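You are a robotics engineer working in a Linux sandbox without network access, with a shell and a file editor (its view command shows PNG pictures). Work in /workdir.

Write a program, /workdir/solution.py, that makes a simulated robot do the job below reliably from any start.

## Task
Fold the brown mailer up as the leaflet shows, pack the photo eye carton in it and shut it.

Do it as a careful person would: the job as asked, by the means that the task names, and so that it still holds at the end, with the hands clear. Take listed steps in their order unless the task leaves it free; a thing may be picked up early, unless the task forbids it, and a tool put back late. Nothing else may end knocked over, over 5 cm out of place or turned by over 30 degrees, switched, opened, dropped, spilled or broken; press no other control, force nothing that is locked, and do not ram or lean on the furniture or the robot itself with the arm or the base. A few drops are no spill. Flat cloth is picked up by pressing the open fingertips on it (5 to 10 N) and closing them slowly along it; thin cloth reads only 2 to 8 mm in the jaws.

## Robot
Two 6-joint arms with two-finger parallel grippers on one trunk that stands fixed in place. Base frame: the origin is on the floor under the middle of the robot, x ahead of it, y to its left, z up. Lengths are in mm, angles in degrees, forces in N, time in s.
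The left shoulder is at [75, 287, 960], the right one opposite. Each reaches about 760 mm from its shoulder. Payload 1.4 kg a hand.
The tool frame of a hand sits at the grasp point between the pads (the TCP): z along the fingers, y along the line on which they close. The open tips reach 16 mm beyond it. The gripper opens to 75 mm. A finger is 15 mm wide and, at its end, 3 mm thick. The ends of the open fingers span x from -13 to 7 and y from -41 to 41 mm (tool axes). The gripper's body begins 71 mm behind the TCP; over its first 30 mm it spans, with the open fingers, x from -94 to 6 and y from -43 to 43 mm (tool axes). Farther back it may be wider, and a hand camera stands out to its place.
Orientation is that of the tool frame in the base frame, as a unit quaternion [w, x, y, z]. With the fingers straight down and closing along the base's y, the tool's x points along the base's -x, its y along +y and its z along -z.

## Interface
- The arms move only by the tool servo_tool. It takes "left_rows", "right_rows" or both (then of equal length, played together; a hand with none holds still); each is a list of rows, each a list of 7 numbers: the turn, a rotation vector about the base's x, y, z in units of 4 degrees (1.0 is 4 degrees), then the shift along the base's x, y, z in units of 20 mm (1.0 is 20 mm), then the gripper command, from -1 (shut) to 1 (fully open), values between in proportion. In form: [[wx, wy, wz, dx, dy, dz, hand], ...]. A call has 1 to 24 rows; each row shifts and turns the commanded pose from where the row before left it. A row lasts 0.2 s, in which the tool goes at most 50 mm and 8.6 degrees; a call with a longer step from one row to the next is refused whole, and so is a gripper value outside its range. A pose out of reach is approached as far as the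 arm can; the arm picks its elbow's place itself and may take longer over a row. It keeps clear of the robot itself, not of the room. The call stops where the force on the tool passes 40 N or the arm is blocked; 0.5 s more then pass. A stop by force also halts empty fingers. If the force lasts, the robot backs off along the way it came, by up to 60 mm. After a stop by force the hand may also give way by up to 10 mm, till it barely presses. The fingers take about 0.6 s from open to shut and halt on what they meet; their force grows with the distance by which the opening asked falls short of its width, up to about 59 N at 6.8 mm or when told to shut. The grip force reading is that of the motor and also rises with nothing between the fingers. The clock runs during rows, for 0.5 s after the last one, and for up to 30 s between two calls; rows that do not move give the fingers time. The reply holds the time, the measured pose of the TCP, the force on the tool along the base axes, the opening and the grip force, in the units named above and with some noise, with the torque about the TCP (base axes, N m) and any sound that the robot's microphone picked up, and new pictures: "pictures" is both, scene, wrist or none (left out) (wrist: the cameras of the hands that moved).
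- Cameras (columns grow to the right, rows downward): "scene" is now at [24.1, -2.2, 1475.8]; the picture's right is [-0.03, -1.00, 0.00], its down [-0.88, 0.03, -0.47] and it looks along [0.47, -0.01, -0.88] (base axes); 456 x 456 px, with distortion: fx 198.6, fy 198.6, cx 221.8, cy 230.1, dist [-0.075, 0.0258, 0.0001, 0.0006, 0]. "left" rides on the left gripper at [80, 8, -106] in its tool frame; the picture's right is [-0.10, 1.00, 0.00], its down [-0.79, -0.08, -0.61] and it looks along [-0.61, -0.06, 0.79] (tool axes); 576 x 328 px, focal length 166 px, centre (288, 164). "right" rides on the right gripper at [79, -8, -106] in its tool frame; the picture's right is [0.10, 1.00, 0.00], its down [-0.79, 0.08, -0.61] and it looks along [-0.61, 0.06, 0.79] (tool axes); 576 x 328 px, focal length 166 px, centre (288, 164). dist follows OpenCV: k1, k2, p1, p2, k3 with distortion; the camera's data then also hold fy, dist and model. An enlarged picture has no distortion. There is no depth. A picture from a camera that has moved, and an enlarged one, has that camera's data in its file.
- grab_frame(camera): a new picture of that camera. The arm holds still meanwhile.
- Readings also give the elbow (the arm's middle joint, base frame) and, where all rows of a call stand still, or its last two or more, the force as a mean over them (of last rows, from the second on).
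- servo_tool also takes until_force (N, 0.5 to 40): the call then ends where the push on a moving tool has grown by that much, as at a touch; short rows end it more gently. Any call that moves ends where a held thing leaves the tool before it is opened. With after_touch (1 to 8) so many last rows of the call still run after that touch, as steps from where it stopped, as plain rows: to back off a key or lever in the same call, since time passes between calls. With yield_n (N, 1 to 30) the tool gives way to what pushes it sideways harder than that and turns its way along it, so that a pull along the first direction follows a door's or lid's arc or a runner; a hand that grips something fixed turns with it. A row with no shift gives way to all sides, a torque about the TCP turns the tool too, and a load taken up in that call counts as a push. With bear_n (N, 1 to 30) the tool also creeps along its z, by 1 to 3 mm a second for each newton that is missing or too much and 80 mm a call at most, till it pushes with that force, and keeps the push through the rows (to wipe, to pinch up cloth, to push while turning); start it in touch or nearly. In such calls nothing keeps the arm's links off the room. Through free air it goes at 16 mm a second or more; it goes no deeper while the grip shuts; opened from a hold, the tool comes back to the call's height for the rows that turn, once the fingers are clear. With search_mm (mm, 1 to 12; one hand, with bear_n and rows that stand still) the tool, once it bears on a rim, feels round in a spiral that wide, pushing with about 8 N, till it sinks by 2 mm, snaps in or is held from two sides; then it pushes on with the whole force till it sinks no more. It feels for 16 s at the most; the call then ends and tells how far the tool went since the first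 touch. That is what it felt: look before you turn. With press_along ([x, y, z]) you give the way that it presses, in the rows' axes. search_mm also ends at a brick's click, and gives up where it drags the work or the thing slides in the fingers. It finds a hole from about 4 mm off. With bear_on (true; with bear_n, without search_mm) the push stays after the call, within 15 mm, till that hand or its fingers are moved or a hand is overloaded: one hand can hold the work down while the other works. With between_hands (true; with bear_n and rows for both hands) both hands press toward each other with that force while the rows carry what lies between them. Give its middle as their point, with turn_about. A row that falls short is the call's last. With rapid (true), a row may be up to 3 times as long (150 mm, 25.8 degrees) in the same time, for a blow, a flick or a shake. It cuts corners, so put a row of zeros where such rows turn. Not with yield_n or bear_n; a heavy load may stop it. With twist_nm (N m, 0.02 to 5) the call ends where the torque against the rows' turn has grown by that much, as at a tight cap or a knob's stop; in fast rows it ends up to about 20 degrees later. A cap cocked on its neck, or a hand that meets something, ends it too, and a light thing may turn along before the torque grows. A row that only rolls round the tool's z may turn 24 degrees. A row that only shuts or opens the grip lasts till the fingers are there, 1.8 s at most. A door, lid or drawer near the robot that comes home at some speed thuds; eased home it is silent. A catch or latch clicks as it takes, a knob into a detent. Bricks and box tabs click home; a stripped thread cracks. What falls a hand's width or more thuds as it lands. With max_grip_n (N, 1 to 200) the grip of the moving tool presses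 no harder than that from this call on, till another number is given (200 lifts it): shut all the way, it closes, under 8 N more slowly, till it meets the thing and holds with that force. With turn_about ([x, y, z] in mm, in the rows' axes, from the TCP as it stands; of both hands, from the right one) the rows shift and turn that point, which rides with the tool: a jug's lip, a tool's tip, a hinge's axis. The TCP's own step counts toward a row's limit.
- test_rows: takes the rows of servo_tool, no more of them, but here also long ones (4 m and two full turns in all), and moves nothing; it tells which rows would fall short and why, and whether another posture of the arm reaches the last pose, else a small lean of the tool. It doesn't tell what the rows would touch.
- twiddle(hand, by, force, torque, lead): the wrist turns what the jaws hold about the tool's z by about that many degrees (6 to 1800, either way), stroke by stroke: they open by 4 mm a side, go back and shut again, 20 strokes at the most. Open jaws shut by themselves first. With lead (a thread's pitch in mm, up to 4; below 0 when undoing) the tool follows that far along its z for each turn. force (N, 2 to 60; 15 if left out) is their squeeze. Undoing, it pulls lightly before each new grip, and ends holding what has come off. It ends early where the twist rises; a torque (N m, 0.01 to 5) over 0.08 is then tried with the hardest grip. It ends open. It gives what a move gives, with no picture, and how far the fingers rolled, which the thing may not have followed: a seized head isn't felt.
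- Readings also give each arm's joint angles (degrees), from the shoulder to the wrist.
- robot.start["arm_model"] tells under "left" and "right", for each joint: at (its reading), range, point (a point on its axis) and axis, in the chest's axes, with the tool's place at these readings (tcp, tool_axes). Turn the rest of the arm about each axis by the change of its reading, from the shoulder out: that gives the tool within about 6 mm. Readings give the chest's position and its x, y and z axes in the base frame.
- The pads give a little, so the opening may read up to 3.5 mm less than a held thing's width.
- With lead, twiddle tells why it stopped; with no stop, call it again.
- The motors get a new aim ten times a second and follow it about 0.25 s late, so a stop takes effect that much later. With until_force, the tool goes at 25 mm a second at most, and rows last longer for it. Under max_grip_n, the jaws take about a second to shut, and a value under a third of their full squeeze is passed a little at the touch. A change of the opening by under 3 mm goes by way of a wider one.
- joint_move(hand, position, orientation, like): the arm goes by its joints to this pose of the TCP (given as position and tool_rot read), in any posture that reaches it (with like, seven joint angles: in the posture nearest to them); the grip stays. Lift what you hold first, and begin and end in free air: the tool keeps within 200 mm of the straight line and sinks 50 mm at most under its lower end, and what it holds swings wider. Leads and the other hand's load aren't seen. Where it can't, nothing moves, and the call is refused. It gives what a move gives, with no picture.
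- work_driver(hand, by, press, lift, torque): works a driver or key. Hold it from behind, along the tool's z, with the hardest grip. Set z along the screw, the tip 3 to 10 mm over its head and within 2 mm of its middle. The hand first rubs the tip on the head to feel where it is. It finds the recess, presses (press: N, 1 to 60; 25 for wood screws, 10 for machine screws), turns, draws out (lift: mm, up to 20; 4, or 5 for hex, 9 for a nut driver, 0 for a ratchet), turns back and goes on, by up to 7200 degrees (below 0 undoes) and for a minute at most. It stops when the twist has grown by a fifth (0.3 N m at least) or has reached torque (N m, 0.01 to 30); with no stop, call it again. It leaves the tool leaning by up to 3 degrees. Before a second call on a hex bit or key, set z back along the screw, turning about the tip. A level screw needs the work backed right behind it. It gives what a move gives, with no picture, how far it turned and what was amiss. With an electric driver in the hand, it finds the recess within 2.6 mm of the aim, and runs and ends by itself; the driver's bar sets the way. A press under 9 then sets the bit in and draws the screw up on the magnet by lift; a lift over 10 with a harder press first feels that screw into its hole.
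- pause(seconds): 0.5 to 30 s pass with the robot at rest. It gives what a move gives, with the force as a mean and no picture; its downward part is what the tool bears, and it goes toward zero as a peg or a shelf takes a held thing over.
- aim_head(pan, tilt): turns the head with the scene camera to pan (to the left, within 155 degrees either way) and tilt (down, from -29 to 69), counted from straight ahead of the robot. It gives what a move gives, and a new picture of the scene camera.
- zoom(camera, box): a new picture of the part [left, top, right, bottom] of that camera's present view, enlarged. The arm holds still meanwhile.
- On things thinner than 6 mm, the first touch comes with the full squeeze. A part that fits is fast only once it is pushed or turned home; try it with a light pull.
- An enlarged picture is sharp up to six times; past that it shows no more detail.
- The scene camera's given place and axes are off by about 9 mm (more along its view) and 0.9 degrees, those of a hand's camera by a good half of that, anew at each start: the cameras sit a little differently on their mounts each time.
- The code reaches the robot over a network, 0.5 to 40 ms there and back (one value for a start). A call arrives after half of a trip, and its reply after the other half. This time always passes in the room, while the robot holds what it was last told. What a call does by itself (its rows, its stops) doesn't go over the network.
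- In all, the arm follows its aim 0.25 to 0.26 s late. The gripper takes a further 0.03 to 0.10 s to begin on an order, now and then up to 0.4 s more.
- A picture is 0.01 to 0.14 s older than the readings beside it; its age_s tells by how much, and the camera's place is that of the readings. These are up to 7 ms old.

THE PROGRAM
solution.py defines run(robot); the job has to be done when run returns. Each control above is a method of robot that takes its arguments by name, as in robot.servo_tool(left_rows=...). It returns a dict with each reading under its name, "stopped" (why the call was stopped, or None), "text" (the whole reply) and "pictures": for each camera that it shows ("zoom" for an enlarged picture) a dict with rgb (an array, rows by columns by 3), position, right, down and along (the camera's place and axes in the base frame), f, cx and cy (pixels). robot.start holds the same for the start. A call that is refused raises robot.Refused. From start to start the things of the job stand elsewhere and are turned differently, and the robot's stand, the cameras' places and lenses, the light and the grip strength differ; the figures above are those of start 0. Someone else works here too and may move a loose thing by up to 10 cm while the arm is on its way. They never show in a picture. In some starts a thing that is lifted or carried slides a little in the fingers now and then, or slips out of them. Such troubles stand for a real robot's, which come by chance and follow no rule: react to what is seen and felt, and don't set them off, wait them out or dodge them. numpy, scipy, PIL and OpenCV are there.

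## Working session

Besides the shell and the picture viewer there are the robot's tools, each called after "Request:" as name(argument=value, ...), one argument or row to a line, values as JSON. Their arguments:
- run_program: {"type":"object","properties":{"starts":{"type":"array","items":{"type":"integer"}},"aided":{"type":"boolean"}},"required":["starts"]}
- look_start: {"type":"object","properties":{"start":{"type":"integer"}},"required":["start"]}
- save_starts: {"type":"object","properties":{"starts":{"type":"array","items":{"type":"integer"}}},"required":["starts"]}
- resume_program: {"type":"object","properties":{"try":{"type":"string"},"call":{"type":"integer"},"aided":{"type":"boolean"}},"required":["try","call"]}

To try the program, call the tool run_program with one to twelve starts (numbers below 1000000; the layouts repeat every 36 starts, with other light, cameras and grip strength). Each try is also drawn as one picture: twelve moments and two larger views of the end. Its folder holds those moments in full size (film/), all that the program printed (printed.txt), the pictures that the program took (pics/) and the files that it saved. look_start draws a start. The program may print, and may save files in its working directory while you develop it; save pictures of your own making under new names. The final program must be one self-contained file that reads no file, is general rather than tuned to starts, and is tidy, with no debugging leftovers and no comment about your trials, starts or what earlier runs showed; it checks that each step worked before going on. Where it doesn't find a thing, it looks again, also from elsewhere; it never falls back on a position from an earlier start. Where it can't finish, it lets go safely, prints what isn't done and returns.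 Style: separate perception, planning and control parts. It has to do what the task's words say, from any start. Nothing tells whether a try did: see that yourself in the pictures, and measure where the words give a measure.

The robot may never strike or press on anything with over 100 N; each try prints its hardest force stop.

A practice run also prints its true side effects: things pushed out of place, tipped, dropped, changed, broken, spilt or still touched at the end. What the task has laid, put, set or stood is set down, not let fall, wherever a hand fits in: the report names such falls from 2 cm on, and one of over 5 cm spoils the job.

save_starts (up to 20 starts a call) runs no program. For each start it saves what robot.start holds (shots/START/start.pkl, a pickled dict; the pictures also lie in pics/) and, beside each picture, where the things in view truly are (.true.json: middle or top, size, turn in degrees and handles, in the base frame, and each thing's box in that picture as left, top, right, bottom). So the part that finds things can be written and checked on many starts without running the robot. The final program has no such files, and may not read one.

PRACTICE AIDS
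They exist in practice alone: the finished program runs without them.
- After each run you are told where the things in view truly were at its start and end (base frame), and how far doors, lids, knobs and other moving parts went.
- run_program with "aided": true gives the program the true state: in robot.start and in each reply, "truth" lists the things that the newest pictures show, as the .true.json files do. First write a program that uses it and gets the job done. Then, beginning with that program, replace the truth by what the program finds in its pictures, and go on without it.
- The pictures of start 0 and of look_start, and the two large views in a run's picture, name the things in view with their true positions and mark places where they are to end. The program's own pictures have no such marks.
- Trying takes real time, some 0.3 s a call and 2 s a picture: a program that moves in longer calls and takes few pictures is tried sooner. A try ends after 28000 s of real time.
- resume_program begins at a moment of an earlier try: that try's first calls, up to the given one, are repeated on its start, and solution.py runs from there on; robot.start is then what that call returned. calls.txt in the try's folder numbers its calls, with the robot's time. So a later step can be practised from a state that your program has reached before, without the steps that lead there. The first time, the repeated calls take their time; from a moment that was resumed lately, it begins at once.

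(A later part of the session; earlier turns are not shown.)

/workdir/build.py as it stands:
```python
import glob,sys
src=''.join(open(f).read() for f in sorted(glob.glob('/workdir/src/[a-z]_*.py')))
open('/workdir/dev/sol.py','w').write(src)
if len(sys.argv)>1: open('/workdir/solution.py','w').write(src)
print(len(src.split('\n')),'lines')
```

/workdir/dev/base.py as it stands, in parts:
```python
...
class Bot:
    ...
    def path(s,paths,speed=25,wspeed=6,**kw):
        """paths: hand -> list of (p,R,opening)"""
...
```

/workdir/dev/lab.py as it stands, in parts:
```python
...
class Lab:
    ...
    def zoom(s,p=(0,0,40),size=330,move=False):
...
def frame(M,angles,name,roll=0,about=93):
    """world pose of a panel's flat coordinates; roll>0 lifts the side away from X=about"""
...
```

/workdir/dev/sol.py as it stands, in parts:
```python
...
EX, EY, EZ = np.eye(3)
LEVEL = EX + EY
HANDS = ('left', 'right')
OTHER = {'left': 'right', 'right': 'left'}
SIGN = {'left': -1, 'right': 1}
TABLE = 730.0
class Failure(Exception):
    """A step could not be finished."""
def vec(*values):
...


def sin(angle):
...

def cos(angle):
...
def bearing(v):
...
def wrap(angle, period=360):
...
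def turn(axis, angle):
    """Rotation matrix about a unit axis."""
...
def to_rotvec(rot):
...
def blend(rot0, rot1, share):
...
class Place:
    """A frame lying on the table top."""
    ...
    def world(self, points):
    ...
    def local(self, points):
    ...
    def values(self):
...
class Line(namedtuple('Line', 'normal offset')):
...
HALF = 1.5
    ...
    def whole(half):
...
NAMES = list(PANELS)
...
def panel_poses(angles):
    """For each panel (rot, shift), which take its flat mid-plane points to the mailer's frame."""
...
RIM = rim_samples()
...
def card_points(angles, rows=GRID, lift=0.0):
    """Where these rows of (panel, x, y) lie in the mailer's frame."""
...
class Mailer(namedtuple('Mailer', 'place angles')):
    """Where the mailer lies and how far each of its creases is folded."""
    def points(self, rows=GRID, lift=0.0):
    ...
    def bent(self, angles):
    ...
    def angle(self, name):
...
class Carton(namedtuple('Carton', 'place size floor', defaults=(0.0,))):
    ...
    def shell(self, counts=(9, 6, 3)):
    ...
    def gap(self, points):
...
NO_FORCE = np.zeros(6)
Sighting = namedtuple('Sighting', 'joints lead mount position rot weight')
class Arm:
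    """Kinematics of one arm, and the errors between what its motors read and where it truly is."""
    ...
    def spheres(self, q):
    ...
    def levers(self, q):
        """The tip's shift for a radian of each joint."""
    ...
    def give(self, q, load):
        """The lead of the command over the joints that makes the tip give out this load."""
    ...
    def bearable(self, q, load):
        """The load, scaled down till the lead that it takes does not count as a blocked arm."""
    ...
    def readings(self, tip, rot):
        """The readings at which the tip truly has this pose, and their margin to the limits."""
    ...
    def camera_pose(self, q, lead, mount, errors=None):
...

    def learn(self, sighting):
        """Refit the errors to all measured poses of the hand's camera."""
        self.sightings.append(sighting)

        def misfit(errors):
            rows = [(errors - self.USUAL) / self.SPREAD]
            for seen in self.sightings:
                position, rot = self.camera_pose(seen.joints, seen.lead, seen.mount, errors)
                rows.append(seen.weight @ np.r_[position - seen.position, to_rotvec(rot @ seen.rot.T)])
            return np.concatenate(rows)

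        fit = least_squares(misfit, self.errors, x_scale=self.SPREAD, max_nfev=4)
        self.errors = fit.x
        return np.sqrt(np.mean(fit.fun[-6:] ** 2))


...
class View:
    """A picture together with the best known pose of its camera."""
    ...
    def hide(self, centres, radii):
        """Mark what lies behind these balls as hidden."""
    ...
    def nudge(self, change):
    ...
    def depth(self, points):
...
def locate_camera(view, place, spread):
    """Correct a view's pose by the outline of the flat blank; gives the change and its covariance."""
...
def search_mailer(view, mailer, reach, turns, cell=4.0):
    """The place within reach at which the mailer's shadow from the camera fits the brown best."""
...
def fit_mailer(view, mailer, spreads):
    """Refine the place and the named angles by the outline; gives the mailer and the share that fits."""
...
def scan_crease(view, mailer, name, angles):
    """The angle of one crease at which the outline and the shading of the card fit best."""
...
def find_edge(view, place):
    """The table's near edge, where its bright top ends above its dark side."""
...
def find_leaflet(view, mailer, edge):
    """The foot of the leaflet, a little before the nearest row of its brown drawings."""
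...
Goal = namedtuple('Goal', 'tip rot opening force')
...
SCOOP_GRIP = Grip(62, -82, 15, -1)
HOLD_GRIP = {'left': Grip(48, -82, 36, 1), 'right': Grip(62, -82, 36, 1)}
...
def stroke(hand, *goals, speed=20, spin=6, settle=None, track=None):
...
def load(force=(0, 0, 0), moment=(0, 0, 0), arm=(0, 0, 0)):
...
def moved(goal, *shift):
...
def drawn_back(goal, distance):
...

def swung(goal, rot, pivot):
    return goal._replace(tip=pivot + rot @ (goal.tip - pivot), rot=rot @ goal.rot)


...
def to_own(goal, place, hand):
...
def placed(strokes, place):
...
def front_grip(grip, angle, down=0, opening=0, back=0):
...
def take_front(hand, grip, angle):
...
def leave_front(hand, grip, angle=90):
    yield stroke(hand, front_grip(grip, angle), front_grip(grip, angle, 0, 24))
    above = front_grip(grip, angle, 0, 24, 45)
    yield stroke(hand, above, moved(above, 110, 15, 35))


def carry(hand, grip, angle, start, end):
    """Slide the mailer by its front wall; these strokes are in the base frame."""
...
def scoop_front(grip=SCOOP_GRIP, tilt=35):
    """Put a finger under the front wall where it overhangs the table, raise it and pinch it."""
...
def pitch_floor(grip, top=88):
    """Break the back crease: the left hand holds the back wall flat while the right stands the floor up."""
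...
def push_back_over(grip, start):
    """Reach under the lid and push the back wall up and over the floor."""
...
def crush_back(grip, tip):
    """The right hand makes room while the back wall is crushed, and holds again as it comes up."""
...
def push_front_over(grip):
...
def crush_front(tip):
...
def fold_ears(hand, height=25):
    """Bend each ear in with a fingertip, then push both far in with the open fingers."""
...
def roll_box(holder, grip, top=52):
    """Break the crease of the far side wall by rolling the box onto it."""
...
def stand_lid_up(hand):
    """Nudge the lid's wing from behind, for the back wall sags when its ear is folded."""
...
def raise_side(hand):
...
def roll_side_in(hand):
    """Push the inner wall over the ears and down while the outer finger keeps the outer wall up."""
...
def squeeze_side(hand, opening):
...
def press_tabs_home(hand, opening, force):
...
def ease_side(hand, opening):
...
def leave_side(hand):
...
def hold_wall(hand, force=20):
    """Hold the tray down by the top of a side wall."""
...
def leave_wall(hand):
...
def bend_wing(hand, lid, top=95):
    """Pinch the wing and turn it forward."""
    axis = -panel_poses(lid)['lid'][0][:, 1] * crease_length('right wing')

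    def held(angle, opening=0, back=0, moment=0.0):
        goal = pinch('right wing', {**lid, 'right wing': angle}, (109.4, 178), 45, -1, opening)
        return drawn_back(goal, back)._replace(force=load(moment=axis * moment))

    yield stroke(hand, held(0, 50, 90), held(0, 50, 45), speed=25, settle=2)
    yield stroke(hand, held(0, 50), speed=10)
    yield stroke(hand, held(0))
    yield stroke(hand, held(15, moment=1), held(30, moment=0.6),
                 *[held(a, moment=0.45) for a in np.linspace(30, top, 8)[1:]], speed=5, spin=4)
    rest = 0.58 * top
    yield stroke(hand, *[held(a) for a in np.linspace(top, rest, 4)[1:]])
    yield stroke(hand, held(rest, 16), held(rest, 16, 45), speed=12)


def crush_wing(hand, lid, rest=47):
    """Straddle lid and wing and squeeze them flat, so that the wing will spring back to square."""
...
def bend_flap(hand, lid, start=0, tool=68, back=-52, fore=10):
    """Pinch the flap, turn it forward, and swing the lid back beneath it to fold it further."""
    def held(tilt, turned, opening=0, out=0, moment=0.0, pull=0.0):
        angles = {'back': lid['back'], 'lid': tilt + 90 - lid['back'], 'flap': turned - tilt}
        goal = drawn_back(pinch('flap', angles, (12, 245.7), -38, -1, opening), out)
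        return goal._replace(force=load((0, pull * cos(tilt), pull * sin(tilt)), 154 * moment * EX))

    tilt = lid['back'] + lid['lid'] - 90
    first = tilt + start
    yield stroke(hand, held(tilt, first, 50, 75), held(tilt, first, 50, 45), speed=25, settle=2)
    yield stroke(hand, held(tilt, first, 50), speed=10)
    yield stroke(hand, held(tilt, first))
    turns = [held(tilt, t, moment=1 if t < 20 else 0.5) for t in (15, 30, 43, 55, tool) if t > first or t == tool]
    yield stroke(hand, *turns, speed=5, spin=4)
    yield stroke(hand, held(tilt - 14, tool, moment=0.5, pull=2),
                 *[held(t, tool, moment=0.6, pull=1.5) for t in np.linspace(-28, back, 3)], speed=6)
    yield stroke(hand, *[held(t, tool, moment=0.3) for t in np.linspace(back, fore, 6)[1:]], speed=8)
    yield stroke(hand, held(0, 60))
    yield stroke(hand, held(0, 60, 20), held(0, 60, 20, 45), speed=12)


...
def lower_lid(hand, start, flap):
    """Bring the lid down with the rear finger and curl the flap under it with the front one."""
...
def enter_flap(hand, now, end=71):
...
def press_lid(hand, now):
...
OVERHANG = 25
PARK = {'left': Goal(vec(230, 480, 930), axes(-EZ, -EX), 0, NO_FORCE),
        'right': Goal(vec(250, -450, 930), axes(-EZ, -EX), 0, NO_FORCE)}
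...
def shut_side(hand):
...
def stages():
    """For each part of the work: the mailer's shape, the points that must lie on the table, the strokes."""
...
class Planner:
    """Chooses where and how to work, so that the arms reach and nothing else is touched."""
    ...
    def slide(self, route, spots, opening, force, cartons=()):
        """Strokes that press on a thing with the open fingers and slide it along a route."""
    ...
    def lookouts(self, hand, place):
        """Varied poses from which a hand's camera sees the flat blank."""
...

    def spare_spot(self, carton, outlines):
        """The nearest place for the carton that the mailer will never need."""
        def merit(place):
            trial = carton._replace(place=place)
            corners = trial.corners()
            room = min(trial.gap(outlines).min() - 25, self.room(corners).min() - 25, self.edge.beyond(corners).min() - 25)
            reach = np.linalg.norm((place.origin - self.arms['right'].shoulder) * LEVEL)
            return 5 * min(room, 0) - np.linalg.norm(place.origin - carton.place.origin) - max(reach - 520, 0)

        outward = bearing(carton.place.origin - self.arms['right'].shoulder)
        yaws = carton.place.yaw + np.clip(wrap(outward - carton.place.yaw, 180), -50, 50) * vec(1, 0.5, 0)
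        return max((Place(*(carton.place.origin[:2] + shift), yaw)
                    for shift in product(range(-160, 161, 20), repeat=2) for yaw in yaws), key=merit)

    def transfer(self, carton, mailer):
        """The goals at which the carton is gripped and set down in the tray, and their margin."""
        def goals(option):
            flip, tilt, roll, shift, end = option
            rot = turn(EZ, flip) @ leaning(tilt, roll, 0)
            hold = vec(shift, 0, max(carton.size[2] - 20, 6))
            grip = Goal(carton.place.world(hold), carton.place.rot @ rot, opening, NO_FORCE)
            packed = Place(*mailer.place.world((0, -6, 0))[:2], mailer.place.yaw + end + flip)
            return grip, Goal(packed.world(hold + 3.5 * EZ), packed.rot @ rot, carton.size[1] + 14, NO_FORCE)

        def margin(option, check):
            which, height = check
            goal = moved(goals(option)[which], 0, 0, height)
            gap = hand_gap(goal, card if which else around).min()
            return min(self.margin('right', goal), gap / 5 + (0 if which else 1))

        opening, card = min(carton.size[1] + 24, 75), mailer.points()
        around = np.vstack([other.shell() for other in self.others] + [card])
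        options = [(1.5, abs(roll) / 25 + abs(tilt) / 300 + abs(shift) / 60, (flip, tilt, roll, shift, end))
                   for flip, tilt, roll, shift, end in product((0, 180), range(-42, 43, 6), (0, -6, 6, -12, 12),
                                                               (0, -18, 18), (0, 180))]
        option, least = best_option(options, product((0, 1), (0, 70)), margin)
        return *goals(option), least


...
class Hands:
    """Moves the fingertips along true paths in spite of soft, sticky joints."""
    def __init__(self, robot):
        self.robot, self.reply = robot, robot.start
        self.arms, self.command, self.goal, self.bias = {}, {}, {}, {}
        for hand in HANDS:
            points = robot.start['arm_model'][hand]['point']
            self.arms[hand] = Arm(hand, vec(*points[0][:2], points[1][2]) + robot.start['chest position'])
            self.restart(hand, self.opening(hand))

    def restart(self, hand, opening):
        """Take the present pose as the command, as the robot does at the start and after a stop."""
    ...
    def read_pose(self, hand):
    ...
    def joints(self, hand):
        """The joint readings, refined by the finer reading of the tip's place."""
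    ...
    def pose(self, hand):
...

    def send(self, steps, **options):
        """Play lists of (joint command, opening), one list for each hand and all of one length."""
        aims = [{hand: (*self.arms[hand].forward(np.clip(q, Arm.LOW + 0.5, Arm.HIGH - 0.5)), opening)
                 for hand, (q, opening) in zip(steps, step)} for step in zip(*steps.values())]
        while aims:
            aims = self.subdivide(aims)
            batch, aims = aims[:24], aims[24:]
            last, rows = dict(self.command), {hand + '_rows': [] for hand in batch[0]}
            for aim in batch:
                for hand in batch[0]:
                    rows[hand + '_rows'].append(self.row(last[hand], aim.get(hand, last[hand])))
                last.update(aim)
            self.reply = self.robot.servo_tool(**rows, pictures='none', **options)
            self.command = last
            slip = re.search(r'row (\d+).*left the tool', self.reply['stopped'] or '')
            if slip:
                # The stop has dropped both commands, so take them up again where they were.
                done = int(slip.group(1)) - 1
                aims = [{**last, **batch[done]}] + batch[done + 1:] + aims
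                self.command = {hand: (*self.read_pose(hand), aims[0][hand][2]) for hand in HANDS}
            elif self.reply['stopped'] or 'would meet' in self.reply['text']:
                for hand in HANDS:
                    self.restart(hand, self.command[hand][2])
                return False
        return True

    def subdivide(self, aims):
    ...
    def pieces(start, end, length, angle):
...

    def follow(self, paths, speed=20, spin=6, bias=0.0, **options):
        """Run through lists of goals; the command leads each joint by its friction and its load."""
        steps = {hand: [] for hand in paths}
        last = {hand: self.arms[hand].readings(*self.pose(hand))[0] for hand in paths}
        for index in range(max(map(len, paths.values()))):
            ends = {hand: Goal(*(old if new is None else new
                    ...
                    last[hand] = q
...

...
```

```bash
cd /workdir; python3 - <<'E'
p='/workdir/src/e_strokes.py'; s=open(p).read()
s=s.replace("yield stroke(hand, above, moved(above, 110, 15, 35))","yield stroke(hand, above, moved(above, 30, 0, 20))")
s=s.replace("yield stroke(hand, held(0, 50, 90), held(0, 50, 45), speed=25, settle=2)","yield stroke(hand, moved(held(0, 50, 30), 45, 0, 0), held(0, 50, 30), speed=25, settle=2)")
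s=s.replace("yield stroke(hand, held(tilt, first, 50, 75), held(tilt, first, 50, 45), speed=25, settle=2)","yield stroke(hand, moved(held(tilt, first, 56, 10), 110, 0, 0), held(tilt, first, 56, 10), settle=2)")
s=s.replace("yield stroke(hand, held(tilt, first, 50), speed=10)","yield stroke(hand, held(tilt, first, 56), speed=10)")
open(p,'w').write(s)
p='/workdir/src/g_ctl.py'; s=open(p).read()
a=s.index('    def follow(')
s=s[:a]+'''    def follow(self, paths, speed=20, spin=6, bias=0.0):
        """Run through lists of goals; the command leads each joint by its friction and its load."""
        steps = {hand: [] for hand in paths}
        last = {hand: self.arms[hand].readings(*self.pose(hand))[0] for hand in paths}
        for index in range(max(map(len, paths.values()))):
            ends = {hand: path[min(index, len(path) - 1)] for hand, path in paths.items()}
            count = max(max(self.pieces(self.goal[hand], end, speed, spin),
                            int(np.linalg.norm((end.force - self.goal[hand].force)[:3]) / 4))
                        for hand, end in ends.items())
            for hand, end in ends.items():
                arm = self.arms[hand]
                end = end._replace(force=arm.bearable(arm.readings(end.tip, end.rot)[0], end.force))
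                for share in np.arange(1, count + 1) / count:
                    goal = partway(self.goal[hand], end, share)
                    q, _ = arm.readings(goal.tip, goal.rot)
                    lead = (arm.friction(q, goal.force) + Arm.PLAY) * np.tanh((q - last[hand]) / 0.12)
                    steps[hand].append((q + lead + arm.give(q, goal.force) + bias, goal.opening))
                    last[hand] = q
                self.goal[hand], self.bias[hand] = end, bias + np.zeros(6)
        self.send(steps)

    def track(self, hand, goals, step, reach=28):
        """Go through goals in short steps, leading the command by what the card has held back so far."""
        arm = self.arms[hand]
        for end in goals:
            start = self.goal[hand]
            count = max(self.pieces(start, end, step, step), int(abs(end.opening - start.opening) / 6))
            for share in np.arange(1, count + 1) / count:
                goal = partway(start, end, share)
                self.follow({hand: [goal]}, bias=self.bias[hand])
                q = arm.readings(goal.tip, goal.rot)[0]
                bias = self.bias[hand] + 0.7 * (q - arm.readings(*self.pose(hand))[0])
                self.bias[hand] = bias * min(1, reach / np.linalg.norm(np.radians(bias) @ arm.levers(q)),
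                                             0.25 * reach / np.abs(bias).max())

    def anchor(self, hand):
        """Take the tip's present place as its goal; gives the pose that it truly has."""
        tip, rot = self.pose(hand)
        self.goal[hand], self.bias[hand] = self.goal[hand]._replace(tip=tip), np.zeros(6)
        return self.goal[hand]._replace(rot=rot)

    def settle(self, hand, tolerance, tries=4):
        """In free air, work off the error that the joints' friction has left."""
        arm, goal = self.arms[hand], self.goal[hand]
        for _ in range(tries):
            tip, rot = self.pose(hand)
            if np.linalg.norm(goal.tip - tip) < tolerance:
                break
            q = self.joints(hand)
            missing = arm.readings(goal.tip, goal.rot)[0] - arm.readings(tip, rot)[0]
            lead, way, friction = self.lead(hand), np.sign(missing), arm.friction(q)
            start = np.where(lead * way > 0.6 * friction, np.minimum(lead * way, 1.5 * friction), 0.85 * friction)
            self.send({hand: [(q + np.where(np.abs(missing) > 0.08, missing + way * start, 0.5 * lead), goal.opening)]})

    def play(self, strokes):
        """Carry out strokes that are given in the base frame."""
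        for item in strokes:
            hand, goals = next(iter(item.paths.items()))
            if item.track:
                self.track(hand, goals, item.track)
            else:
                self.follow(item.paths, item.speed, item.spin)
            if item.settle:
                self.settle(hand, item.settle)

    def park(self, *hands):
        paths = {hand: [PARK[hand]] for hand in hands if np.linalg.norm(self.goal[hand].tip - PARK[hand].tip) > 1}
        if paths:
            self.follow(paths, speed=35, spin=8)

    def back_off(self, hand):
        """Let go of whatever the hand holds or presses, and draw it back along its fingers."""
        now = Goal(*self.pose(hand), self.command[hand][2], NO_FORCE)
        if np.linalg.norm(now.tip - PARK[hand].tip) > 30:
            loose = now._replace(opening=min(self.opening(hand) + 14, 75) if self.opening(hand) > 1 else 0)
            away = drawn_back(loose, np.clip((TABLE + 100 - now.tip[2]) / max(-now.rot[2, 2], 0.5), 35, 110))
            self.follow({hand: [now, loose, loose, away]}, speed=12)


class Eyes:
    """Takes the pictures, and corrects the poses that their cameras report."""

    def __init__(self, robot, hands):
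        self.robot, self.hands = robot, hands
        self.whole, self.correction = View(robot.start['pictures']['scene']), np.zeros(6)

    def aim(self, pan, tilt):
        self.whole = View(self.robot.aim_head(pan=pan, tilt=tilt)['pictures']['scene'])

    def learn(self, change):
        self.correction = self.correction + (change.reshape(2, 3) @ self.whole.rot).ravel()

    def scene(self, points, margin):
        """An enlarged picture of the scene camera that holds these points."""
        pixels, size = self.whole.pixels(points), vec(*self.whole.light.shape[::-1])
        margin *= self.whole.focal[0] / self.whole.depth(points.mean(0))
        half = min(np.ptp(pixels, axis=0).max() / 2 + margin, size.min() / 2)
        middle = np.clip((pixels.min(0) + pixels.max(0)) / 2, half, size - half)
        box = [int(v) for v in (*(middle - half), *(middle + half))]
        view = View(self.robot.zoom(camera='scene', box=box)['pictures']['zoom'])
        view.nudge((self.correction.reshape(2, 3) @ self.whole.rot.T).ravel())
        for hand, arm in self.hands.arms.items():
            centres, radii = arm.spheres(self.hands.joints(hand) + arm.errors[:6])
            view.hide(centres[:14] + arm.errors[12:15], radii[:14])
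        return view

    def wrist(self, hand):
        """A picture of the hand's camera, and the camera's nominal pose on the tool."""
        view, hands = View(self.robot.grab_frame(camera=hand)['pictures'][hand]), self.hands
        tip, rot = hands.read_pose(hand)
        mount = (view.position - tip) @ rot, rot.T @ view.rot
        view.position, view.rot = hands.arms[hand].camera_pose(hands.joints(hand), hands.lead(hand), mount)
        return view, mount
'''
s=s.replace("def send(self, steps, **options):","def send(self, steps):").replace("pictures='none', **options)","pictures='none')")
s=s.replace('''                    self.restart(hand, self.command[hand][2])
                return False
        return True
''','''                    self.restart(hand, self.command[hand][2])
                raise Failure('the arm was stopped: ' + (self.reply['stopped'] or 'it came too near to the robot'))
''')
s=s.replace("            self.command = last\n","            self.command = last\n            self.clicks += self.reply['text'].count('click')\n")
s=s.replace("self.robot, self.reply = robot, robot.start\n","self.robot, self.reply, self.clicks = robot, robot.start, 0\n")
open(p,'w').write(s)
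p='/workdir/src/e_strokes.py'; s=open(p).read()
s=s.replace('''def swung(goal''','''def partway(start, end, share):
    return Goal(start.tip + (end.tip - start.tip) * share, blend(start.rot, end.rot, share),
                start.opening + (end.opening - start.opening) * share, start.force + (end.force - start.force) * share)


def swung(goal''')
s+='''

def raised(goal, height, opening=None):
    return moved(goal, 0, 0, height)._replace(opening=goal.opening if opening is None else opening)


def grip_carton(grip, width):
    yield stroke('right', raised(grip, 35), settle=2)
    yield stroke('right', grip, speed=8)
    yield stroke('right', *[raised(grip, 0, width - 6)] * 2)


def bring_carton(grip, drop, width, mailer):
    """Carry the carton low over the table, over the side wall and down to just above the floor."""
    beside = moved(drop, *(mailer.place.world((190, -10, 0)) - drop.tip) * LEVEL)
    opening = width - 6
    yield stroke('right', raised(grip, 40, opening), raised(beside, 45, opening), raised(beside, 66, opening), speed=15)
    yield stroke('right', raised(drop, 66, opening), raised(drop, 14, opening), speed=15, settle=2)


def set_carton_down(drop, width, mailer):
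    yield stroke('right', raised(drop, 0, width - 6)._replace(force=load(-4 * EZ)), speed=4)
    yield stroke('right', raised(drop, 1))
    yield stroke('right', raised(drop, 75), moved(raised(drop, 90), *(60 * mailer.place.rot[:, 0])), speed=15)
'''
open(p,'w').write(s)
E
cat > src/h_job.py <<'E'


# ----------------------------------------------------------------------------------- the job

WORK_AREA = vec(470, 40, TABLE)
GLANCES = (0, 62), (25, 55), (-25, 55)
CREASE_SCAN = {'ear': (-45, 115), 'outer': (0, 100), 'wing': (0, 130), 'flap': (-10, 110), 'lid': (-30, 95),
               'back': (0, 140), 'front': (0, 140), 'top': (0, 110), 'inner': (0, 110)}


def require(condition, complaint):
    if not condition:
        raise Failure(complaint)


class Job:
    """The steps of the job. Each one checks its result and can be begun anew with parked hands."""

    def __init__(self, robot):
        self.hands = Hands(robot)
        self.eyes = Eyes(robot, self.hands)
        self.mailer = self.carton = self.planner = self.places = None
        self.holder = self.grip = self.leaning_hand = None
        self.left_to_do = [
            ('find the mailer and the carton', 'survey'), ('learn where the hands are', 'calibrate'),
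            ('make room for the work', 'make_room'), ('crease the front and back walls', 'crease_walls'),
            ('stand the back wall up', 'raise_back'), ('stand the front wall up', 'raise_front'),
            *[(f'{text} on the {hand}', step, hand) for hand in HANDS
              for text, step in (('fold the ears in', 'tuck_ears'), ('lock the side wall', 'lock_side'))],
            ('pack the carton', 'pack'), *[(f'fold the {hand} wing', 'fold_wing', hand) for hand in HANDS],
            ('fold the flap', 'fold_flap'), ('shut the lid', 'shut_lid')]

    def work(self):
        while self.left_to_do:
            self.attempt(*self.left_to_do[0])
            self.left_to_do.pop(0)

    def attempt(self, text, step, *arguments, tries=4):
        for count in range(tries):
            try:
                if count and self.mailer:
                    self.look(search=True)
                return getattr(self, step)(*arguments)
            except Failure as failure:
                print(f'Trouble in the step "{text}": {failure}.')
                self.withdraw()
        raise Failure(text)

    def withdraw(self):
        """Let go of everything and park both hands."""
        for hand in sorted(HANDS, key=lambda hand: hand in (self.holder, self.leaning_hand)):
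            for _ in range(3):
                try:
                    self.hands.back_off(hand)
                    self.hands.park(hand)
                    break
                except Failure:
                    continue
        self.holder = self.leaning_hand = None

    def play(self, *strokes):
        self.hands.play(placed(chain(*strokes), self.mailer.place))

    def own_tip(self, hand):
        return self.mailer.place.local(self.hands.tip(hand)) * vec(SIGN[hand], 1, 1)

    # Looking

    def look(self, expected=None, doubtful=(), search=False):
        """Measure the mailer anew, starting from the expected angles; doubtful creases are scanned."""
        start = self.mailer.bent(expected or {})
        spreads = {name: 8.0 if name in (expected or ()) or name in doubtful else 2.5
                   for name in ('back', 'lid', 'front', *start.angles, *doubtful)}
        for search in (True,) if search else (False, True):
            view = self.eyes.scene(start.points(), 140 if search else 30)
            mailer = search_mailer(view, start, 130, np.arange(-45, 46, 5)) if search else start
            for name in doubtful:
                mailer = scan_crease(view, mailer, name, np.arange(*CREASE_SCAN[name.split()[-1]], 5.0))
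            mailer, share = fit_mailer(view, mailer, spreads)
            if share > 0.55:
                break
        require(share > 0.35, 'the mailer does not look as it should')
        self.mailer = mailer

    def find_blank(self):
        wide = self.eyes.scene(WORK_AREA[None], 520)
        mailer = search_mailer(wide, Mailer(Place(*WORK_AREA[:2], 0), {}), 330, np.arange(-180, 180, 5))
        close = self.eyes.scene(mailer.points(), 45)
        mailer, _ = fit_mailer(close, mailer, {})
        found = locate_camera(close, mailer.place, vec(12, 12, 12, 0.9, 0.9, 0.9))
        if found:
            self.eyes.learn(found[0])
            self.mailer = mailer
        return found

    def find_carton(self, floor=0.0):
        """Find the yellow carton: where it was, then on the whole table, then with the head turned."""
        home = self.hands.reply['head pan, tilt']
        for glance in ('near', 'wide', *GLANCES[1:]):
            if glance in GLANCES:
                self.eyes.aim(*glance)
            near = glance == 'near' and self.carton
            view = self.eyes.scene(self.carton.corners(), 130) if near else self.eyes.scene(WORK_AREA[None], 620)
            carton, miss = find_carton(view, view.yellow, floor)
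            if carton and (not near or miss > 2.5):
                view = self.eyes.scene(carton.corners(), 70)
                carton, miss = find_carton(view, view.yellow, floor)
            if glance in GLANCES:
                self.eyes.aim(*home)
            if miss < 6:
                self.carton = carton
                return
        raise Failure('the photo eye carton is not to be seen')

    def survey(self):
        self.hands.park(*HANDS)
        for glance in (None, *GLANCES):
            if glance:
                self.eyes.aim(*glance)
            if self.find_blank():
                break
        require(self.mailer, 'the mailer is not to be seen')
        wide = self.eyes.scene(self.mailer.place.world([(0, 0, 0)]) + vec(110, -60, 0), 470)
        edge, (green, _) = find_edge(wide, self.mailer.place), find_carton(wide, wide.green)
        require(edge, 'the edge of the table is not to be seen')
        self.planner = Planner(self.hands.arms, edge, find_leaflet(wide, self.mailer, edge), [green] if green else [])
        self.find_carton()

    def calibrate(self, chosen=slice(None)):
        """Fit each arm's errors to what its camera sees of the flat blank."""
        for hand, arm in self.hands.arms.items():
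            place, sightings = self.mailer.place, []
            for goal in list(self.planner.lookouts(hand, place))[chosen]:
                self.hands.play([stroke(hand, goal, speed=35, spin=7), stroke(hand, goal)])
                view, mount = self.eyes.wrist(hand)
                found = locate_camera(view, place, vec(15, 15, 15, 4, 4, 4))
                if found:
                    weight = np.linalg.inv(np.linalg.cholesky(found[1] + np.diag(vec(0.5, 0.5, 0.4, 0.09, 0.09, 0.08) ** 2)))
                    sightings.append(Sighting(self.hands.joints(hand), self.hands.lead(hand), mount, view.position,
                                              view.rot, weight))
                    arm.learn(arm.sightings + sightings)
            self.hands.play([stroke(hand, raised(self.hands.goal[hand], 70), speed=35)])
            self.hands.park(hand)
            self.look()
            unmoved = np.abs(self.mailer.place.values() - place.values()).max() < 2.5
            arm.sightings += sightings if unmoved else []
            arm.learn(arm.sightings)
            require(len(arm.sightings) >= 4, 'the hand did not get enough views of the blank')

    # Sliding and holding

    def slide_carton(self, target):
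        start = self.carton.place
        outline = self.carton._replace(place=Place(0, 0, 0)).shell() - TABLE * EZ
        route = self.planner.route(outline, start, target)
        hand, approach, strokes = self.planner.slide(route, [(0, 0, self.carton.size[2])], 24, 6)
        self.hands.play(approach)
        view, _ = self.eyes.wrist(hand)
        seen, _ = find_carton(view, view.yellow)
        if seen and np.linalg.norm(seen.place.origin - start.origin) < 15:
            self.hands.play(strokes)
        else:
            self.hands.play([stroke(hand, raised(self.hands.goal[hand], 60))])
        self.hands.park(hand)
        self.find_carton()

    def make_room(self):
        """Plan the places of the work, and slide the carton aside if it is in their way."""
        for _ in range(3):
            self.places, margin = self.planner.places(self.mailer.place, [self.carton])
            if margin > 0.75:
                return
            places, better = self.planner.places(self.mailer.place, [])
            if better < margin + 0.2:
                return
            shapes = [self.mailer] + [Mailer(places[name], stage.angles) for name, stage in self.planner.stages.items()]
            self.slide_carton(self.planner.spare_spot(self.carton, np.vstack([shape.points(RIM[::3]) for shape in shapes])))
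        self.places, _ = self.planner.places(self.mailer.place, [self.carton])

    def slide_to_edge(self):
        """Slide the blank till its front wall overhangs the table."""
        target = self.places['scoop']
        for _ in range(6):
            start = self.mailer.place
            rim = self.planner.edge.beyond(start.world((SCOOP_GRIP.x, -109.3, 0)))
            if abs(rim + OVERHANG) < 7 and np.abs((start.values() - target.values()) * vec(1, 1, 4)).max() < 18:
                return
            route = self.planner.route(card_points(self.mailer.angles, RIM[::4]), start, target, [self.carton])
            spots = [(x, y, 3) for x, y in ((0, 25), (-40, 25), (40, 25), (0, -15))]
            hand, approach, strokes = self.planner.slide(route, spots, 70, 8, [self.carton])
            self.hands.play(approach)
            self.look()
            if np.linalg.norm(self.mailer.place.origin - start.origin) < 12:
                self.hands.play(strokes)
                self.mailer = self.mailer._replace(place=target)
            else:
                self.hands.play([stroke(hand, raised(self.hands.goal[hand], 60))])
            self.hands.park(hand)
            self.look(search=True)
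        raise Failure('the blank does not slide to the edge')

    def check_grip(self):
        """Make sure that the holder still pinches the front wall, and note where."""
        rot, shift = panel_poses(self.mailer.angles)['front']
        x, y, z = (self.own_tip(self.holder) - shift) @ rot
        require(0.8 < self.hands.opening(self.holder) < 5 and abs(z) < 8 and -104 < y < -66,
                'the front wall is not between the fingers')
        self.grip = self.grip._replace(x=x, y=y)

    def let_go(self):
        hand = self.holder or self.leaning_hand
        if hand:
            self.play(leave_front(hand, self.grip, self.mailer.angle('front')) if self.holder else leave_wall(hand))
            self.holder = self.leaning_hand = None
            self.hands.park(hand)

    def pinch_front(self, hand, stage):
        """Get the front wall between the fingers; a flat one is scooped up at the table's edge."""
        self.let_go()
        self.look()
        self.grip, angle = SCOOP_GRIP if stage == 'walls' else HOLD_GRIP[hand], self.mailer.angle('front')
        if angle < 38:
            self.slide_to_edge()
            if abs(self.mailer.angle('back')) + abs(angle) < 5:
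                self.calibrate(slice(1, None, 2))
                self.slide_to_edge()
            self.holder = hand
            self.play(scoop_front())
            self.look({'front': 55}, ['front'])
        else:
            self.holder, end = hand, 90 if angle > 70 else angle
            self.play(take_front(hand, self.grip, angle), [stroke(hand, front_grip(self.grip, end, 6))])
            self.look({'front': end})
        self.check_grip()

    def bring(self, stage, hand):
        """Hold the mailer by its front wall at the place of a stage."""
        if self.holder != hand:
            self.pinch_front(hand, stage)
        start, target = self.mailer.place, self.places[stage]
        if np.abs((start.values() - target.values()) * vec(1, 1, 3)).max() > 14:
            self.hands.park(OTHER[hand])
            self.hands.play(carry(hand, self.grip, 55 if self.mailer.angle('front') < 70 else 90, start, target))
            self.mailer = self.mailer._replace(place=target)
            self.look()
            self.check_grip()

    def lean_on(self, hand):
        """Hold the tray by a side wall at its last place."""
        if self.leaning_hand != hand:
            self.let_go()
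            self.hands.park(*HANDS)
            self.look()
            self.leaning_hand = hand
            self.play(hold_wall(hand))
            self.look()
            require(abs(self.own_tip(hand)[2] - 56) < 7, 'the hand has missed the side wall')

    # Folding

    def crease_walls(self):
        self.bring('walls', 'right')
        self.play(pitch_floor(self.grip))
        self.look({'front': 70, 'back': 30}, ['back'])
        require(self.mailer.angle('back') > 15, 'the back wall is not creased')
        self.check_grip()

    def raise_back(self):
        self.bring('walls', 'right')
        self.play(push_back_over(self.grip, self.mailer.angle('back')))
        self.play(crush_back(self.grip, self.own_tip('left')))
        self.look({'front': 92, 'back': 85, 'left back ear': -20, 'right back ear': -20}, ['back'])
        require(self.mailer.angle('back') > 72, 'the back wall does not stand')
        self.check_grip()

    def raise_front(self):
        self.bring('walls', 'right')
        self.play(push_front_over(self.grip))
        self.holder = None
        self.play(crush_front(self.own_tip('right')))
        self.hands.park(*HANDS)
        self.look({'front': 85, 'left front ear': -20, 'right front ear': -20}, ['front'])
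        require(self.mailer.angle('front') > 70, 'the front wall does not stand')

    def tuck_ears(self, hand):
        ears = [f'{hand} {wall} ear' for wall in ('front', 'back')]
        self.bring(hand, OTHER[hand])
        self.play(fold_ears(hand))
        self.look({ear: 80 for ear in ears}, ears)
        require(min(map(self.mailer.angle, ears)) > 55, 'an ear sticks out')
        self.check_grip()

    def lock_side(self, hand):
        outer = f'{hand} outer'
        self.bring(hand, OTHER[hand])
        self.play(roll_box(self.holder, self.grip))
        self.look({outer: 25}, [outer])
        self.check_grip()
        require(self.mailer.angle(outer) > 12, 'the side wall is not creased')
        self.play(stand_lid_up(hand) if hand == 'left' else (), raise_side(hand), roll_side_in(hand))
        clicks = self.hands.clicks
        for opening, force in ((8, 10), (8, 16), (7, 18), (9, 18)):
            self.play(squeeze_side(hand, opening))
            if self.hands.opening(hand) < 11.5:
                self.play(press_tabs_home(hand, opening, force))
            if self.hands.clicks > clicks:
                break
            self.play(ease_side(hand, opening))
        self.play(leave_side(hand))
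        self.look({**shut_side(hand), 'back': 85}, [outer])
        require(self.hands.clicks > clicks and self.mailer.angle(outer) > 80, 'the tabs have not clicked home')

    # Packing and shutting

    def carton_is_packed(self):
        view = self.eyes.scene(self.mailer.points(), 30)
        carton, miss = find_carton(view, view.yellow, 2 * HALF)
        return carton and miss < 8 and (np.abs(self.mailer.place.local(carton.corners()))[:, :2] < (92, 62)).all()

    def pack(self):
        if self.holder:
            self.bring('lid', self.holder)
            self.let_go()
        self.hands.park(*HANDS)
        self.look()
        if self.carton_is_packed():
            return
        self.find_carton()
        for _ in range(5):
            grip, drop, margin = self.planner.transfer(self.carton, self.mailer)
            if margin < 0.3:
                self.slide_carton(self.planner.nearer_spot(self.carton, self.mailer.points(RIM[::3])))
                continue
            self.hands.play([stroke('right', raised(grip, 70), speed=30, spin=8, settle=3)])
            view, _ = self.eyes.wrist('right')
            seen, miss = find_carton(view, view.yellow)
            if miss < 4 and np.linalg.norm(seen.place.origin - self.carton.place.origin) < 12:
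                break
            self.hands.park('right')
            self.find_carton()
        else:
            raise Failure('the hand does not get at the carton')
        width = self.carton.size[1]
        grip = moved(grip, *(seen.place.origin - self.carton.place.origin))
        for item in chain(grip_carton(grip, width), bring_carton(grip, drop, width, self.mailer)):
            self.hands.play([item])
            require(self.hands.opening('right') > width - 4.5, 'the carton is not between the fingers')
        self.hands.play(set_carton_down(drop, width, self.mailer))
        self.hands.park('right')
        self.look()
        require(self.carton_is_packed(), 'the carton does not lie in the tray')

    def lid_angles(self):
        return {name: self.mailer.angle(name) for name in ('back', 'lid')}

    def fold_wing(self, hand):
        wing = f'{hand} wing'
        self.lean_on(OTHER[hand])
        self.look(doubtful=[wing])
        if self.mailer.angle(wing) < 25:
            self.play(bend_wing(hand, self.lid_angles()))
        self.play(crush_wing(hand, self.lid_angles(), max(self.mailer.angle(wing), 47)))
        self.hands.park(hand)
        self.look({wing: 92}, [wing])
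        require(self.mailer.angle(wing) > 72, 'the wing sticks out')

    def fold_flap(self):
        self.lean_on('left')
        self.play(bend_flap('right', self.lid_angles(), max(self.mailer.angle('flap'), 0)))
        self.hands.park('right')
        self.look({'flap': 53}, ['flap'])
        require(self.mailer.angle('flap') > 35, 'the flap is not creased')

    def shut_lid(self):
        def now():
            return to_own(self.hands.anchor('right'), self.mailer.place, 'right')

        self.lean_on('left')
        self.play(lower_lid('right', sum(self.lid_angles().values()) - 90, self.mailer.angle('flap')))
        self.play(enter_flap('right', now()))
        self.play(press_lid('right', now()))
        self.hands.park('right')
        self.let_go()
        self.look({'back': 90, 'lid': 90, 'flap': 92}, ['lid'])
        require(sum(self.lid_angles().values()) > 174, 'the lid does not stay shut')


def run(robot):
    job = Job(robot)
    try:
        job.work()
        print('The mailer is folded, packed and shut.')
    except (Failure, robot.Refused) as trouble:
        job.withdraw()
        print(f'Gave up ({trouble}). Not done:', '; '.join(step[0] for step in job.left_to_do))
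E
python3 - <<'E'
p='/workdir/src/c_arm.py'; s=open(p).read()
s=s.replace('''    def learn(self, sighting):
        """Refit the errors to all measured poses of the hand's camera."""
        self.sightings.append(sighting)

''','''    def learn(self, sightings):
        """Fit the errors to measured poses of the hand's camera."""
''').replace("for seen in self.sightings:","for seen in sightings:").replace('''        fit = least_squares(misfit, self.errors, x_scale=self.SPREAD, max_nfev=4)
        self.errors = fit.x
        return np.sqrt(np.mean(fit.fun[-6:] ** 2))''','''        self.errors = least_squares(misfit, self.errors, x_scale=self.SPREAD, max_nfev=4).x''')
open(p,'w').write(s)
p='/workdir/src/f_places.py'; s=open(p).read()
a=s.index('    def spare_spot'); b=s.index('    def transfer')
s=s[:a]+'''    def spare_spot(self, carton, outlines, reach=520):
        """The nearest place for the carton that is clear of these points and easy to reach."""
        def merit(place):
            trial = carton._replace(place=place)
            corners = trial.corners()
            room = min(trial.gap(outlines).min(), self.room(corners).min(), self.edge.beyond(corners).min())
            beyond = np.linalg.norm((place.origin - shoulder) * LEVEL) - reach
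            return (5 * min(room - 28, 0) - np.linalg.norm(place.origin - carton.place.origin) - 1.5 * max(beyond, 0)
                    - 0.3 * abs(wrap(outward - place.yaw, 180)))

        shoulder = self.arms['right'].shoulder
        outward = bearing(carton.place.origin - shoulder)
        yaws = carton.place.yaw + np.clip(wrap(outward - carton.place.yaw, 180), -50, 50) * vec(1, 0.5, 0)
        return max((Place(*(carton.place.origin[:2] + shift), yaw)
                    for shift in product(range(-160, 161, 20), repeat=2) for yaw in yaws), key=merit)

'''+s[b:]
open(p,'w').write(s)
p='/workdir/src/h_job.py'; s=open(p).read()
s=s.replace("self.planner.nearer_spot(self.carton, self.mailer.points(RIM[::3]))","self.planner.spare_spot(self.carton, self.mailer.points(RIM[::3]), 470)")
open(p,'w').write(s)
E
python3 build.py
cat > dev/h.py <<'E'
"""dev harness: logs estimates against the truth, saves looks and states"""
import sys,pickle,glob,os,time,builtins,traceback
sys.path.insert(0,'/workdir/dev')
import sol
from sol import *
np.set_printoptions(precision=1,suppress=True,linewidth=220)
_f=[]
def print(*a,**k):
    if not _f: _f.append(open('log.txt','w') if os.getcwd()!='/workdir' else sys.stdout)
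    builtins.print(*a,**k,file=_f[0],flush=True)
sol.print=print
TN={'left outer wall':'left outer','left wall top':'left top','left inner wall':'left inner','right outer wall':'right outer','right wall top':'right top','right inner wall':'right inner','front wall':'front','back wall':'back','lid':'lid','tuck flap':'flap','left lid wing':'left wing','right lid wing':'right wing','left front ear':'left front ear','right front ear':'right front ear','left back ear':'left back ear','right back ear':'right back ear'}
AB=dict(zip(TN.values(),'Lo Lt Li Ro Rt Ri F B lid flap Lw Rw LF RF LB RB'.split()))
def truth(r): return {t['name']:t for t in r.get('truth',[])}
def tangles(r):
    T=truth(r); return {a:T['brown mailer '+k]['now'] for k,a in TN.items() if 'brown mailer '+k in T}
def tplace(r):
    T=truth(r); m=T.get('brown mailer')
    if m is None: return None
    A=[(0,0)];B=[m['centre'][:2]]
    for k,v in(('left outer wall',(-93,0)),('right outer wall',(93,0)),('front wall',(0,-56.5)),('back wall',(0,56.5))):
        t=T.get('brown mailer '+k)
        if t: A.append(v);B.append(t['pivot'][:2])
    A=np.array(A,float);B=np.array(B,float); a=A-A.mean(0);b=B-B.mean(0)
    y=np.radians(m['yaw']); s=(a[:,0]*b[:,1]-a[:,1]*b[:,0]).sum()+4000*np.sin(y); c=(a*b).sum()+4000*np.cos(y)
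    yaw=np.degrees(np.arctan2(s,c)); return Place(*(B.mean(0)-turn(EZ,yaw)[:2,:2]@A.mean(0)),yaw)
def extra(r): return [l for l in r['text'].split('\n') if not l.startswith(('left_','right_','chest','head','time','left joints','right joints','stops so far'))]
class S: job=None; gauge=None; n=0; last=None; view=None; share=[]; t0=time.time(); verbose=(); peek=(); step=''; stop=None; keep=True; angles={}
class Rob:
    def __init__(s,robot): s._r=robot; s.start=robot.start; s.Refused=robot.Refused
    def __getattr__(s,k):
        f=getattr(s._r,k)
        def g(**a):
            r=f(**a); S.n+=1; S.last=r; S.angles.update(tangles(r))
            if k=='servo_tool':
                e=extra(r)
                if r['stopped'] or e: print(f'   #{S.n} !',*[x[:90] for x in e or [r['stopped']]])
            return r
        return g
def gauged(P):
    if P is None or S.gauge is None: return P
    a,b=S.gauge; return Place(*b.world(a.local(P.origin))[:2],P.yaw-a.yaw+b.yaw)
_blank=Job.find_blank
def find_blank(s):
    r=_blank(s)
    if r and tplace(S.last): S.gauge=(tplace(S.last),s.mailer.place)
    return r
Job.find_blank=find_blank
_fit=sol.fit_mailer
def fit(view,m,sp):
    r=_fit(view,m,sp); S.view=view; S.share.append(r[1]); return r
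sol.fit_mailer=fit
_scene=Eyes.scene
def scene(s,*a,**k):
    v=_scene(s,*a,**k); S.zoom=S.last; return v
Eyes.scene=scene
_look=Job.look
def look(s,expected=None,doubtful=(),search=False,**k):
    S.share=[]; start=s.mailer
    try: _look(s,expected,doubtful,search,**k)
    finally:
        P=gauged(tplace(S.last)); A=tangles(S.last); m=s.mailer; t=''
        if P: t=f'err{P.local(m.place.origin)[:2]}{wrap(m.place.yaw-P.yaw):.1f} mv{start.place.local(P.origin)[:2].round()}{wrap(P.yaw-start.place.yaw):.0f} '
        names=[n for n in NAMES[1:] if n in doubtful or n in (expected or ()) and not n.endswith(('top','inner')) or (n in A and abs(A[n]-m.angle(n))>(14 if 'ear' in n or n.endswith(('top','inner')) else 6))]
        t+=' '.join(f"{AB[n]}{m.angle(n):.0f}/{A[n]:.0f}" if n in A else f"{AB[n]}{m.angle(n):.0f}/?" for n in names)
        print(f'#{S.n} look',sys._getframe(1).f_code.co_name,' '.join(f'{x:.2f}' for x in S.share),t)
        if S.keep and S.view is not None:
            v=S.view; pic=S.zoom['pictures']['zoom']
            pickle.dump(dict(n=S.n,pic={**pic,'rgb':cv2.imencode('.png',pic['rgb'])[1]},position=v.position,rot=v.rot,hidden=np.packbits(v.hidden),start=(start.place.values(),start.angles),expected=expected,doubtful=doubtful,search=search,true=(P and P.values(),A),est=(m.place.values(),m.angles),step=S.step,who=sys._getframe(1).f_code.co_name),open('looks.pkl','ab'))
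Job.look=look
def peek(tag=''):
    j=S.job; r=S.last
    try: j.eyes.scene(j.mailer.bent({'back':60}).points(),10)
    except Exception as e: print('peek failed',e)
    A=tangles(S.last); P=gauged(tplace(S.last)); M=j.mailer.place
    return ' '.join(f'{AB[k]}={v:.0f}' for k,v in A.items() if abs(v)>1.5 and (not S.only or AB[k] in S.only))+(f' dM{M.local(P.origin)[:2]}{wrap(P.yaw-M.yaw):.0f}' if P else '')
S.only=()
_play=Hands.play
def play(s,strokes):
    for it in strokes:
        _play(s,[it])
        if S.step in S.verbose or S.step in S.peek:
            h=next(iter(it.paths)); M=S.job.mailer.place; p,R=s.pose(h); g=s.goal[h]; f=vec(SIGN[h],1,1); n=S.n
            print(f' #{n}',h[0],M.local(p)*f,'e',(p-g.tip)@M.rot*f,f'{np.linalg.norm(to_rotvec(R@g.rot.T)):.0f}d o{s.opening(h):.0f}',peek() if S.step in S.peek and not it.settle else '')
Hands.play=play
def save(j):
    r=j.hands.robot; j.hands.robot=j.eyes.robot=None
    try: pickle.dump((j,S.gauge,S.angles),open(f'state{S.n}.pkl','wb'))
    finally: j.hands.robot=j.eyes.robot=r
_attempt=Job.attempt
class Halt(Exception): pass
def attempt(s,text,step,*a,**k):
    S.step=step+''.join('_'+x[0] for x in a)
    if S.step==S.stop: raise Halt
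    save(s); print(f'== #{S.n} {S.step} t{time.time()-S.t0:.0f}')
    if S.tries: k['tries']=S.tries
    return _attempt(s,text,step,*a,**k)
S.tries=None
Job.attempt=attempt
_places=Planner.places
def places(s,start,cartons):
    r=_places(s,start,cartons); print('places',f'd{s.edge.offset:.0f}',len(cartons),*[f'{n[:2]}({p.origin[0]:.0f},{p.origin[1]:.0f},{p.yaw:.0f})' for n,p in r[0].items()],f'{r[1]:.1f}'); return r
Planner.places=places
_carton=sol.find_carton
def carton(view,mask,floor=0.0):
    c,miss=_carton(view,mask,floor); T=truth(S.last).get('photo eye carton')
    if mask is view.yellow:
        t=''
        if c and T:
            P=gauged(Place(*T['centre'][:2],T['yaw'])); t=f"err{P.local(c.place.origin)[:2]}{wrap(c.place.yaw-P.yaw,180):.0f} z{T['centre'][2]-730:.0f} tilt{T['tilt']}"
        print(f'#{S.n} carton',sys._getframe(1).f_code.co_name,c and c.place.values().round(),c and c.size[2],f'{miss:.1f}',t)
    return c,miss
sol.find_carton=carton
_transfer=Planner.transfer
def transfer(s,c,m):
    r=_transfer(s,c,m); print('transfer',f'{r[2]:.1f} back',-r[1].rot[:,2]@m.place.rot,'x',r[1].rot[:,0]@m.place.rot); return r
Planner.transfer=transfer
def go(robot,run=None,n=0,**k):
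    for a,b in k.items(): setattr(S,a,b)
    rob=Rob(robot); S.n=n; S.last=robot.start
    if run:
        j,S.gauge,S.angles=pickle.load(open(glob.glob(f'/workdir/runs/{run}*/state{n}.pkl')[0],'rb')); j.hands.robot=j.eyes.robot=rob
        if j.planner: j.planner.stages=Planner(j.planner.arms,None,None,None).stages
    else: j=Job(rob)
    S.job=j
    if 'prep' in k: k['prep'](j)
    try:
        j.work(); print('DONE',' '.join(f'{AB[k]}={v:.0f}' for k,v in S.angles.items()))
    except Halt: save(j); print(f'== #{S.n} halted')
    except Failure as f: print('GAVE UP',f,' '.join(f'{AB[k]}={v:.0f}' for k,v in S.angles.items()))
    except Exception: print(traceback.format_exc()[-900:])
    print(f'calls {S.n} real {time.time()-S.t0:.0f}s cpu {time.process_time():.0f}s sim {j.hands.reply["time"]:.0f}s')
E
cat > solution.py <<'E'
import sys; sys.path.insert(0,'/workdir/dev')
from h import *
def run(robot):
    go(robot,tries=1)
E
```

```text
2071 lines
```

Request:
run_program(
  starts=[14],
  aided=true,
)

```text
start 14: the program ran to its end; ended at 159 s after 93 calls; force stops 0; side effects: none; picture: runs/095_start14/film.png
truly, at the start (base frame, mm): brown mailer middle [382.0, 86.0, 731.0], turned -81.0 degrees; photo eye carton middle [549.0, -175.0, 743.0], turned 117.0 degrees; brown mailer inside top [386.0, 86.0, 733.0], turned -81.0 degrees; brown mailer left front ear middle [283.0, 185.0, 731.0], turned to -0.0 degrees (shut 90.0, open 0.0); brown mailer front wall middle [301.0, 72.0, 731.0], turned to 0.0 degrees (shut 90.0, open 0.0); brown mailer left outer wall middle [363.0, 204.0, 731.0], turned to -0.0 degrees (shut 90.0, open 0.0); brown mailer left wall top middle [358.0, 233.0, 731.0], turned to 0.0 degrees (shut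 90.0, open 0.0); brown mailer left inner wall middle [353.0, 262.0, 731.0], turned to 0.0 degrees (shut 90.0, open 0.0); brown mailer left back ear middle [444.0, 212.0, 731.0], turned to 0.0 degrees (shut 90.0, open 0.0); brown mailer back wall middle [465.0, 99.0, 731.0], turned to -0.0 degrees (shut 90.0, open 0.0); brown mailer right front ear middle [321.0, -41.0, 731.0], turned to -0.0 degrees (shut 90.0, open 0.0); brown mailer right outer wall middle [402.0, -33.0, 731.0], turned to -0.0 degrees (shut 90.0, open 0.0); brown mailer left lid wing middle [529.0, 212.0, 731.0], turned to 0.0 degrees (shut 90.0, open 0.0); brown mailer right wall top middle [407.0, -62.0, 731.0], turned to 0.0 degrees (shut 90.0, open 0.0); brown mailer right back ear middle [482.0, -14.0, 731.0], turned to 0.0 degrees (shut 90.0, open 0.0); brown mailer lid middle [545.0, 112.0, 731.0], turned to -0.0 degrees (shut 90.0, open 0.0)
truly, at the end (base frame, mm): brown mailer middle [371.0, -8.0, 732.0], turned -73.0 degrees; photo eye carton middle [549.0, -175.0, 743.0], turned 117.0 degrees; brown mailer inside top [375.0, -7.0, 733.0], turned -73.0 degrees; brown mailer right front ear middle [326.0, -141.0, 732.0], turned to 0.0 degrees (shut 90.0, open 0.0); brown mailer left inner wall middle [320.0, 164.0, 732.0], turned to 0.0 degrees (shut 90.0, open 0.0); brown mailer right inner wall middle [422.0, -180.0, 732.0], turned to -0.0 degrees (shut 90.0, open 0.0); leaflet middle [595.0, 368.0, 863.0], turned -39.0 degrees; brown mailer right wall top middle [414.0, -152.0, 732.0], turned to -0.0 degrees (shut 90.0, open 0.0); brown mailer left wall top middle [328.0, 136.0, 732.0], turned to 0.0 degrees (shut 90.0, open 0.0); brown mailer right outer wall middle [405.0, -123.0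, 732.0], turned to 0.0 degrees (shut 90.0, open 0.0); brown mailer left outer wall middle [337.0, 107.0, 732.0], turned to 0.0 degrees (shut 90.0, open 0.0); brown mailer left back ear middle [417.0, 125.0, 732.0], turned to 0.0 degrees (shut 90.0, open 0.0)
truly, parts that move: brown mailer left front ear turns from 90 (shut) to 0 (open) degrees: -0 at the start, -0 to -0 on the way, 0 at the end; brown mailer front wall turns from 90 (shut) to 0 (open) degrees: 0 at the start, 0 to 0.1 on the way, 0.1 at the end; brown mailer left outer wall turns from 90 (shut) to 0 (open) degrees: -0 at the start, -0 to -0 on the way, 0 at the end; brown mailer left wall top turns from 90 (shut) to 0 (open) degrees: 0 at the start, 0 to 0 on the way, 0 at the end; brown mailer left inner wall turns from 90 (shut) to 0 (open) degrees: 0 at the start, 0 to 0 on the way, 0 at the end; brown mailer left back ear turns from 90 (shut) to 0 (open) degrees: 0 at the start, 0 to 0 on the way, 0 at the end; brown mailer back wall turns from 90 (shut) to 0 (open) degrees: -0 at the start, -0 to -0 on the way, 0 at the end; brown mailer right front ear turns from 90 (shut) to 0 (open) degrees: -0 at the start, -0 to -0 on the way, 0 at the end
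```

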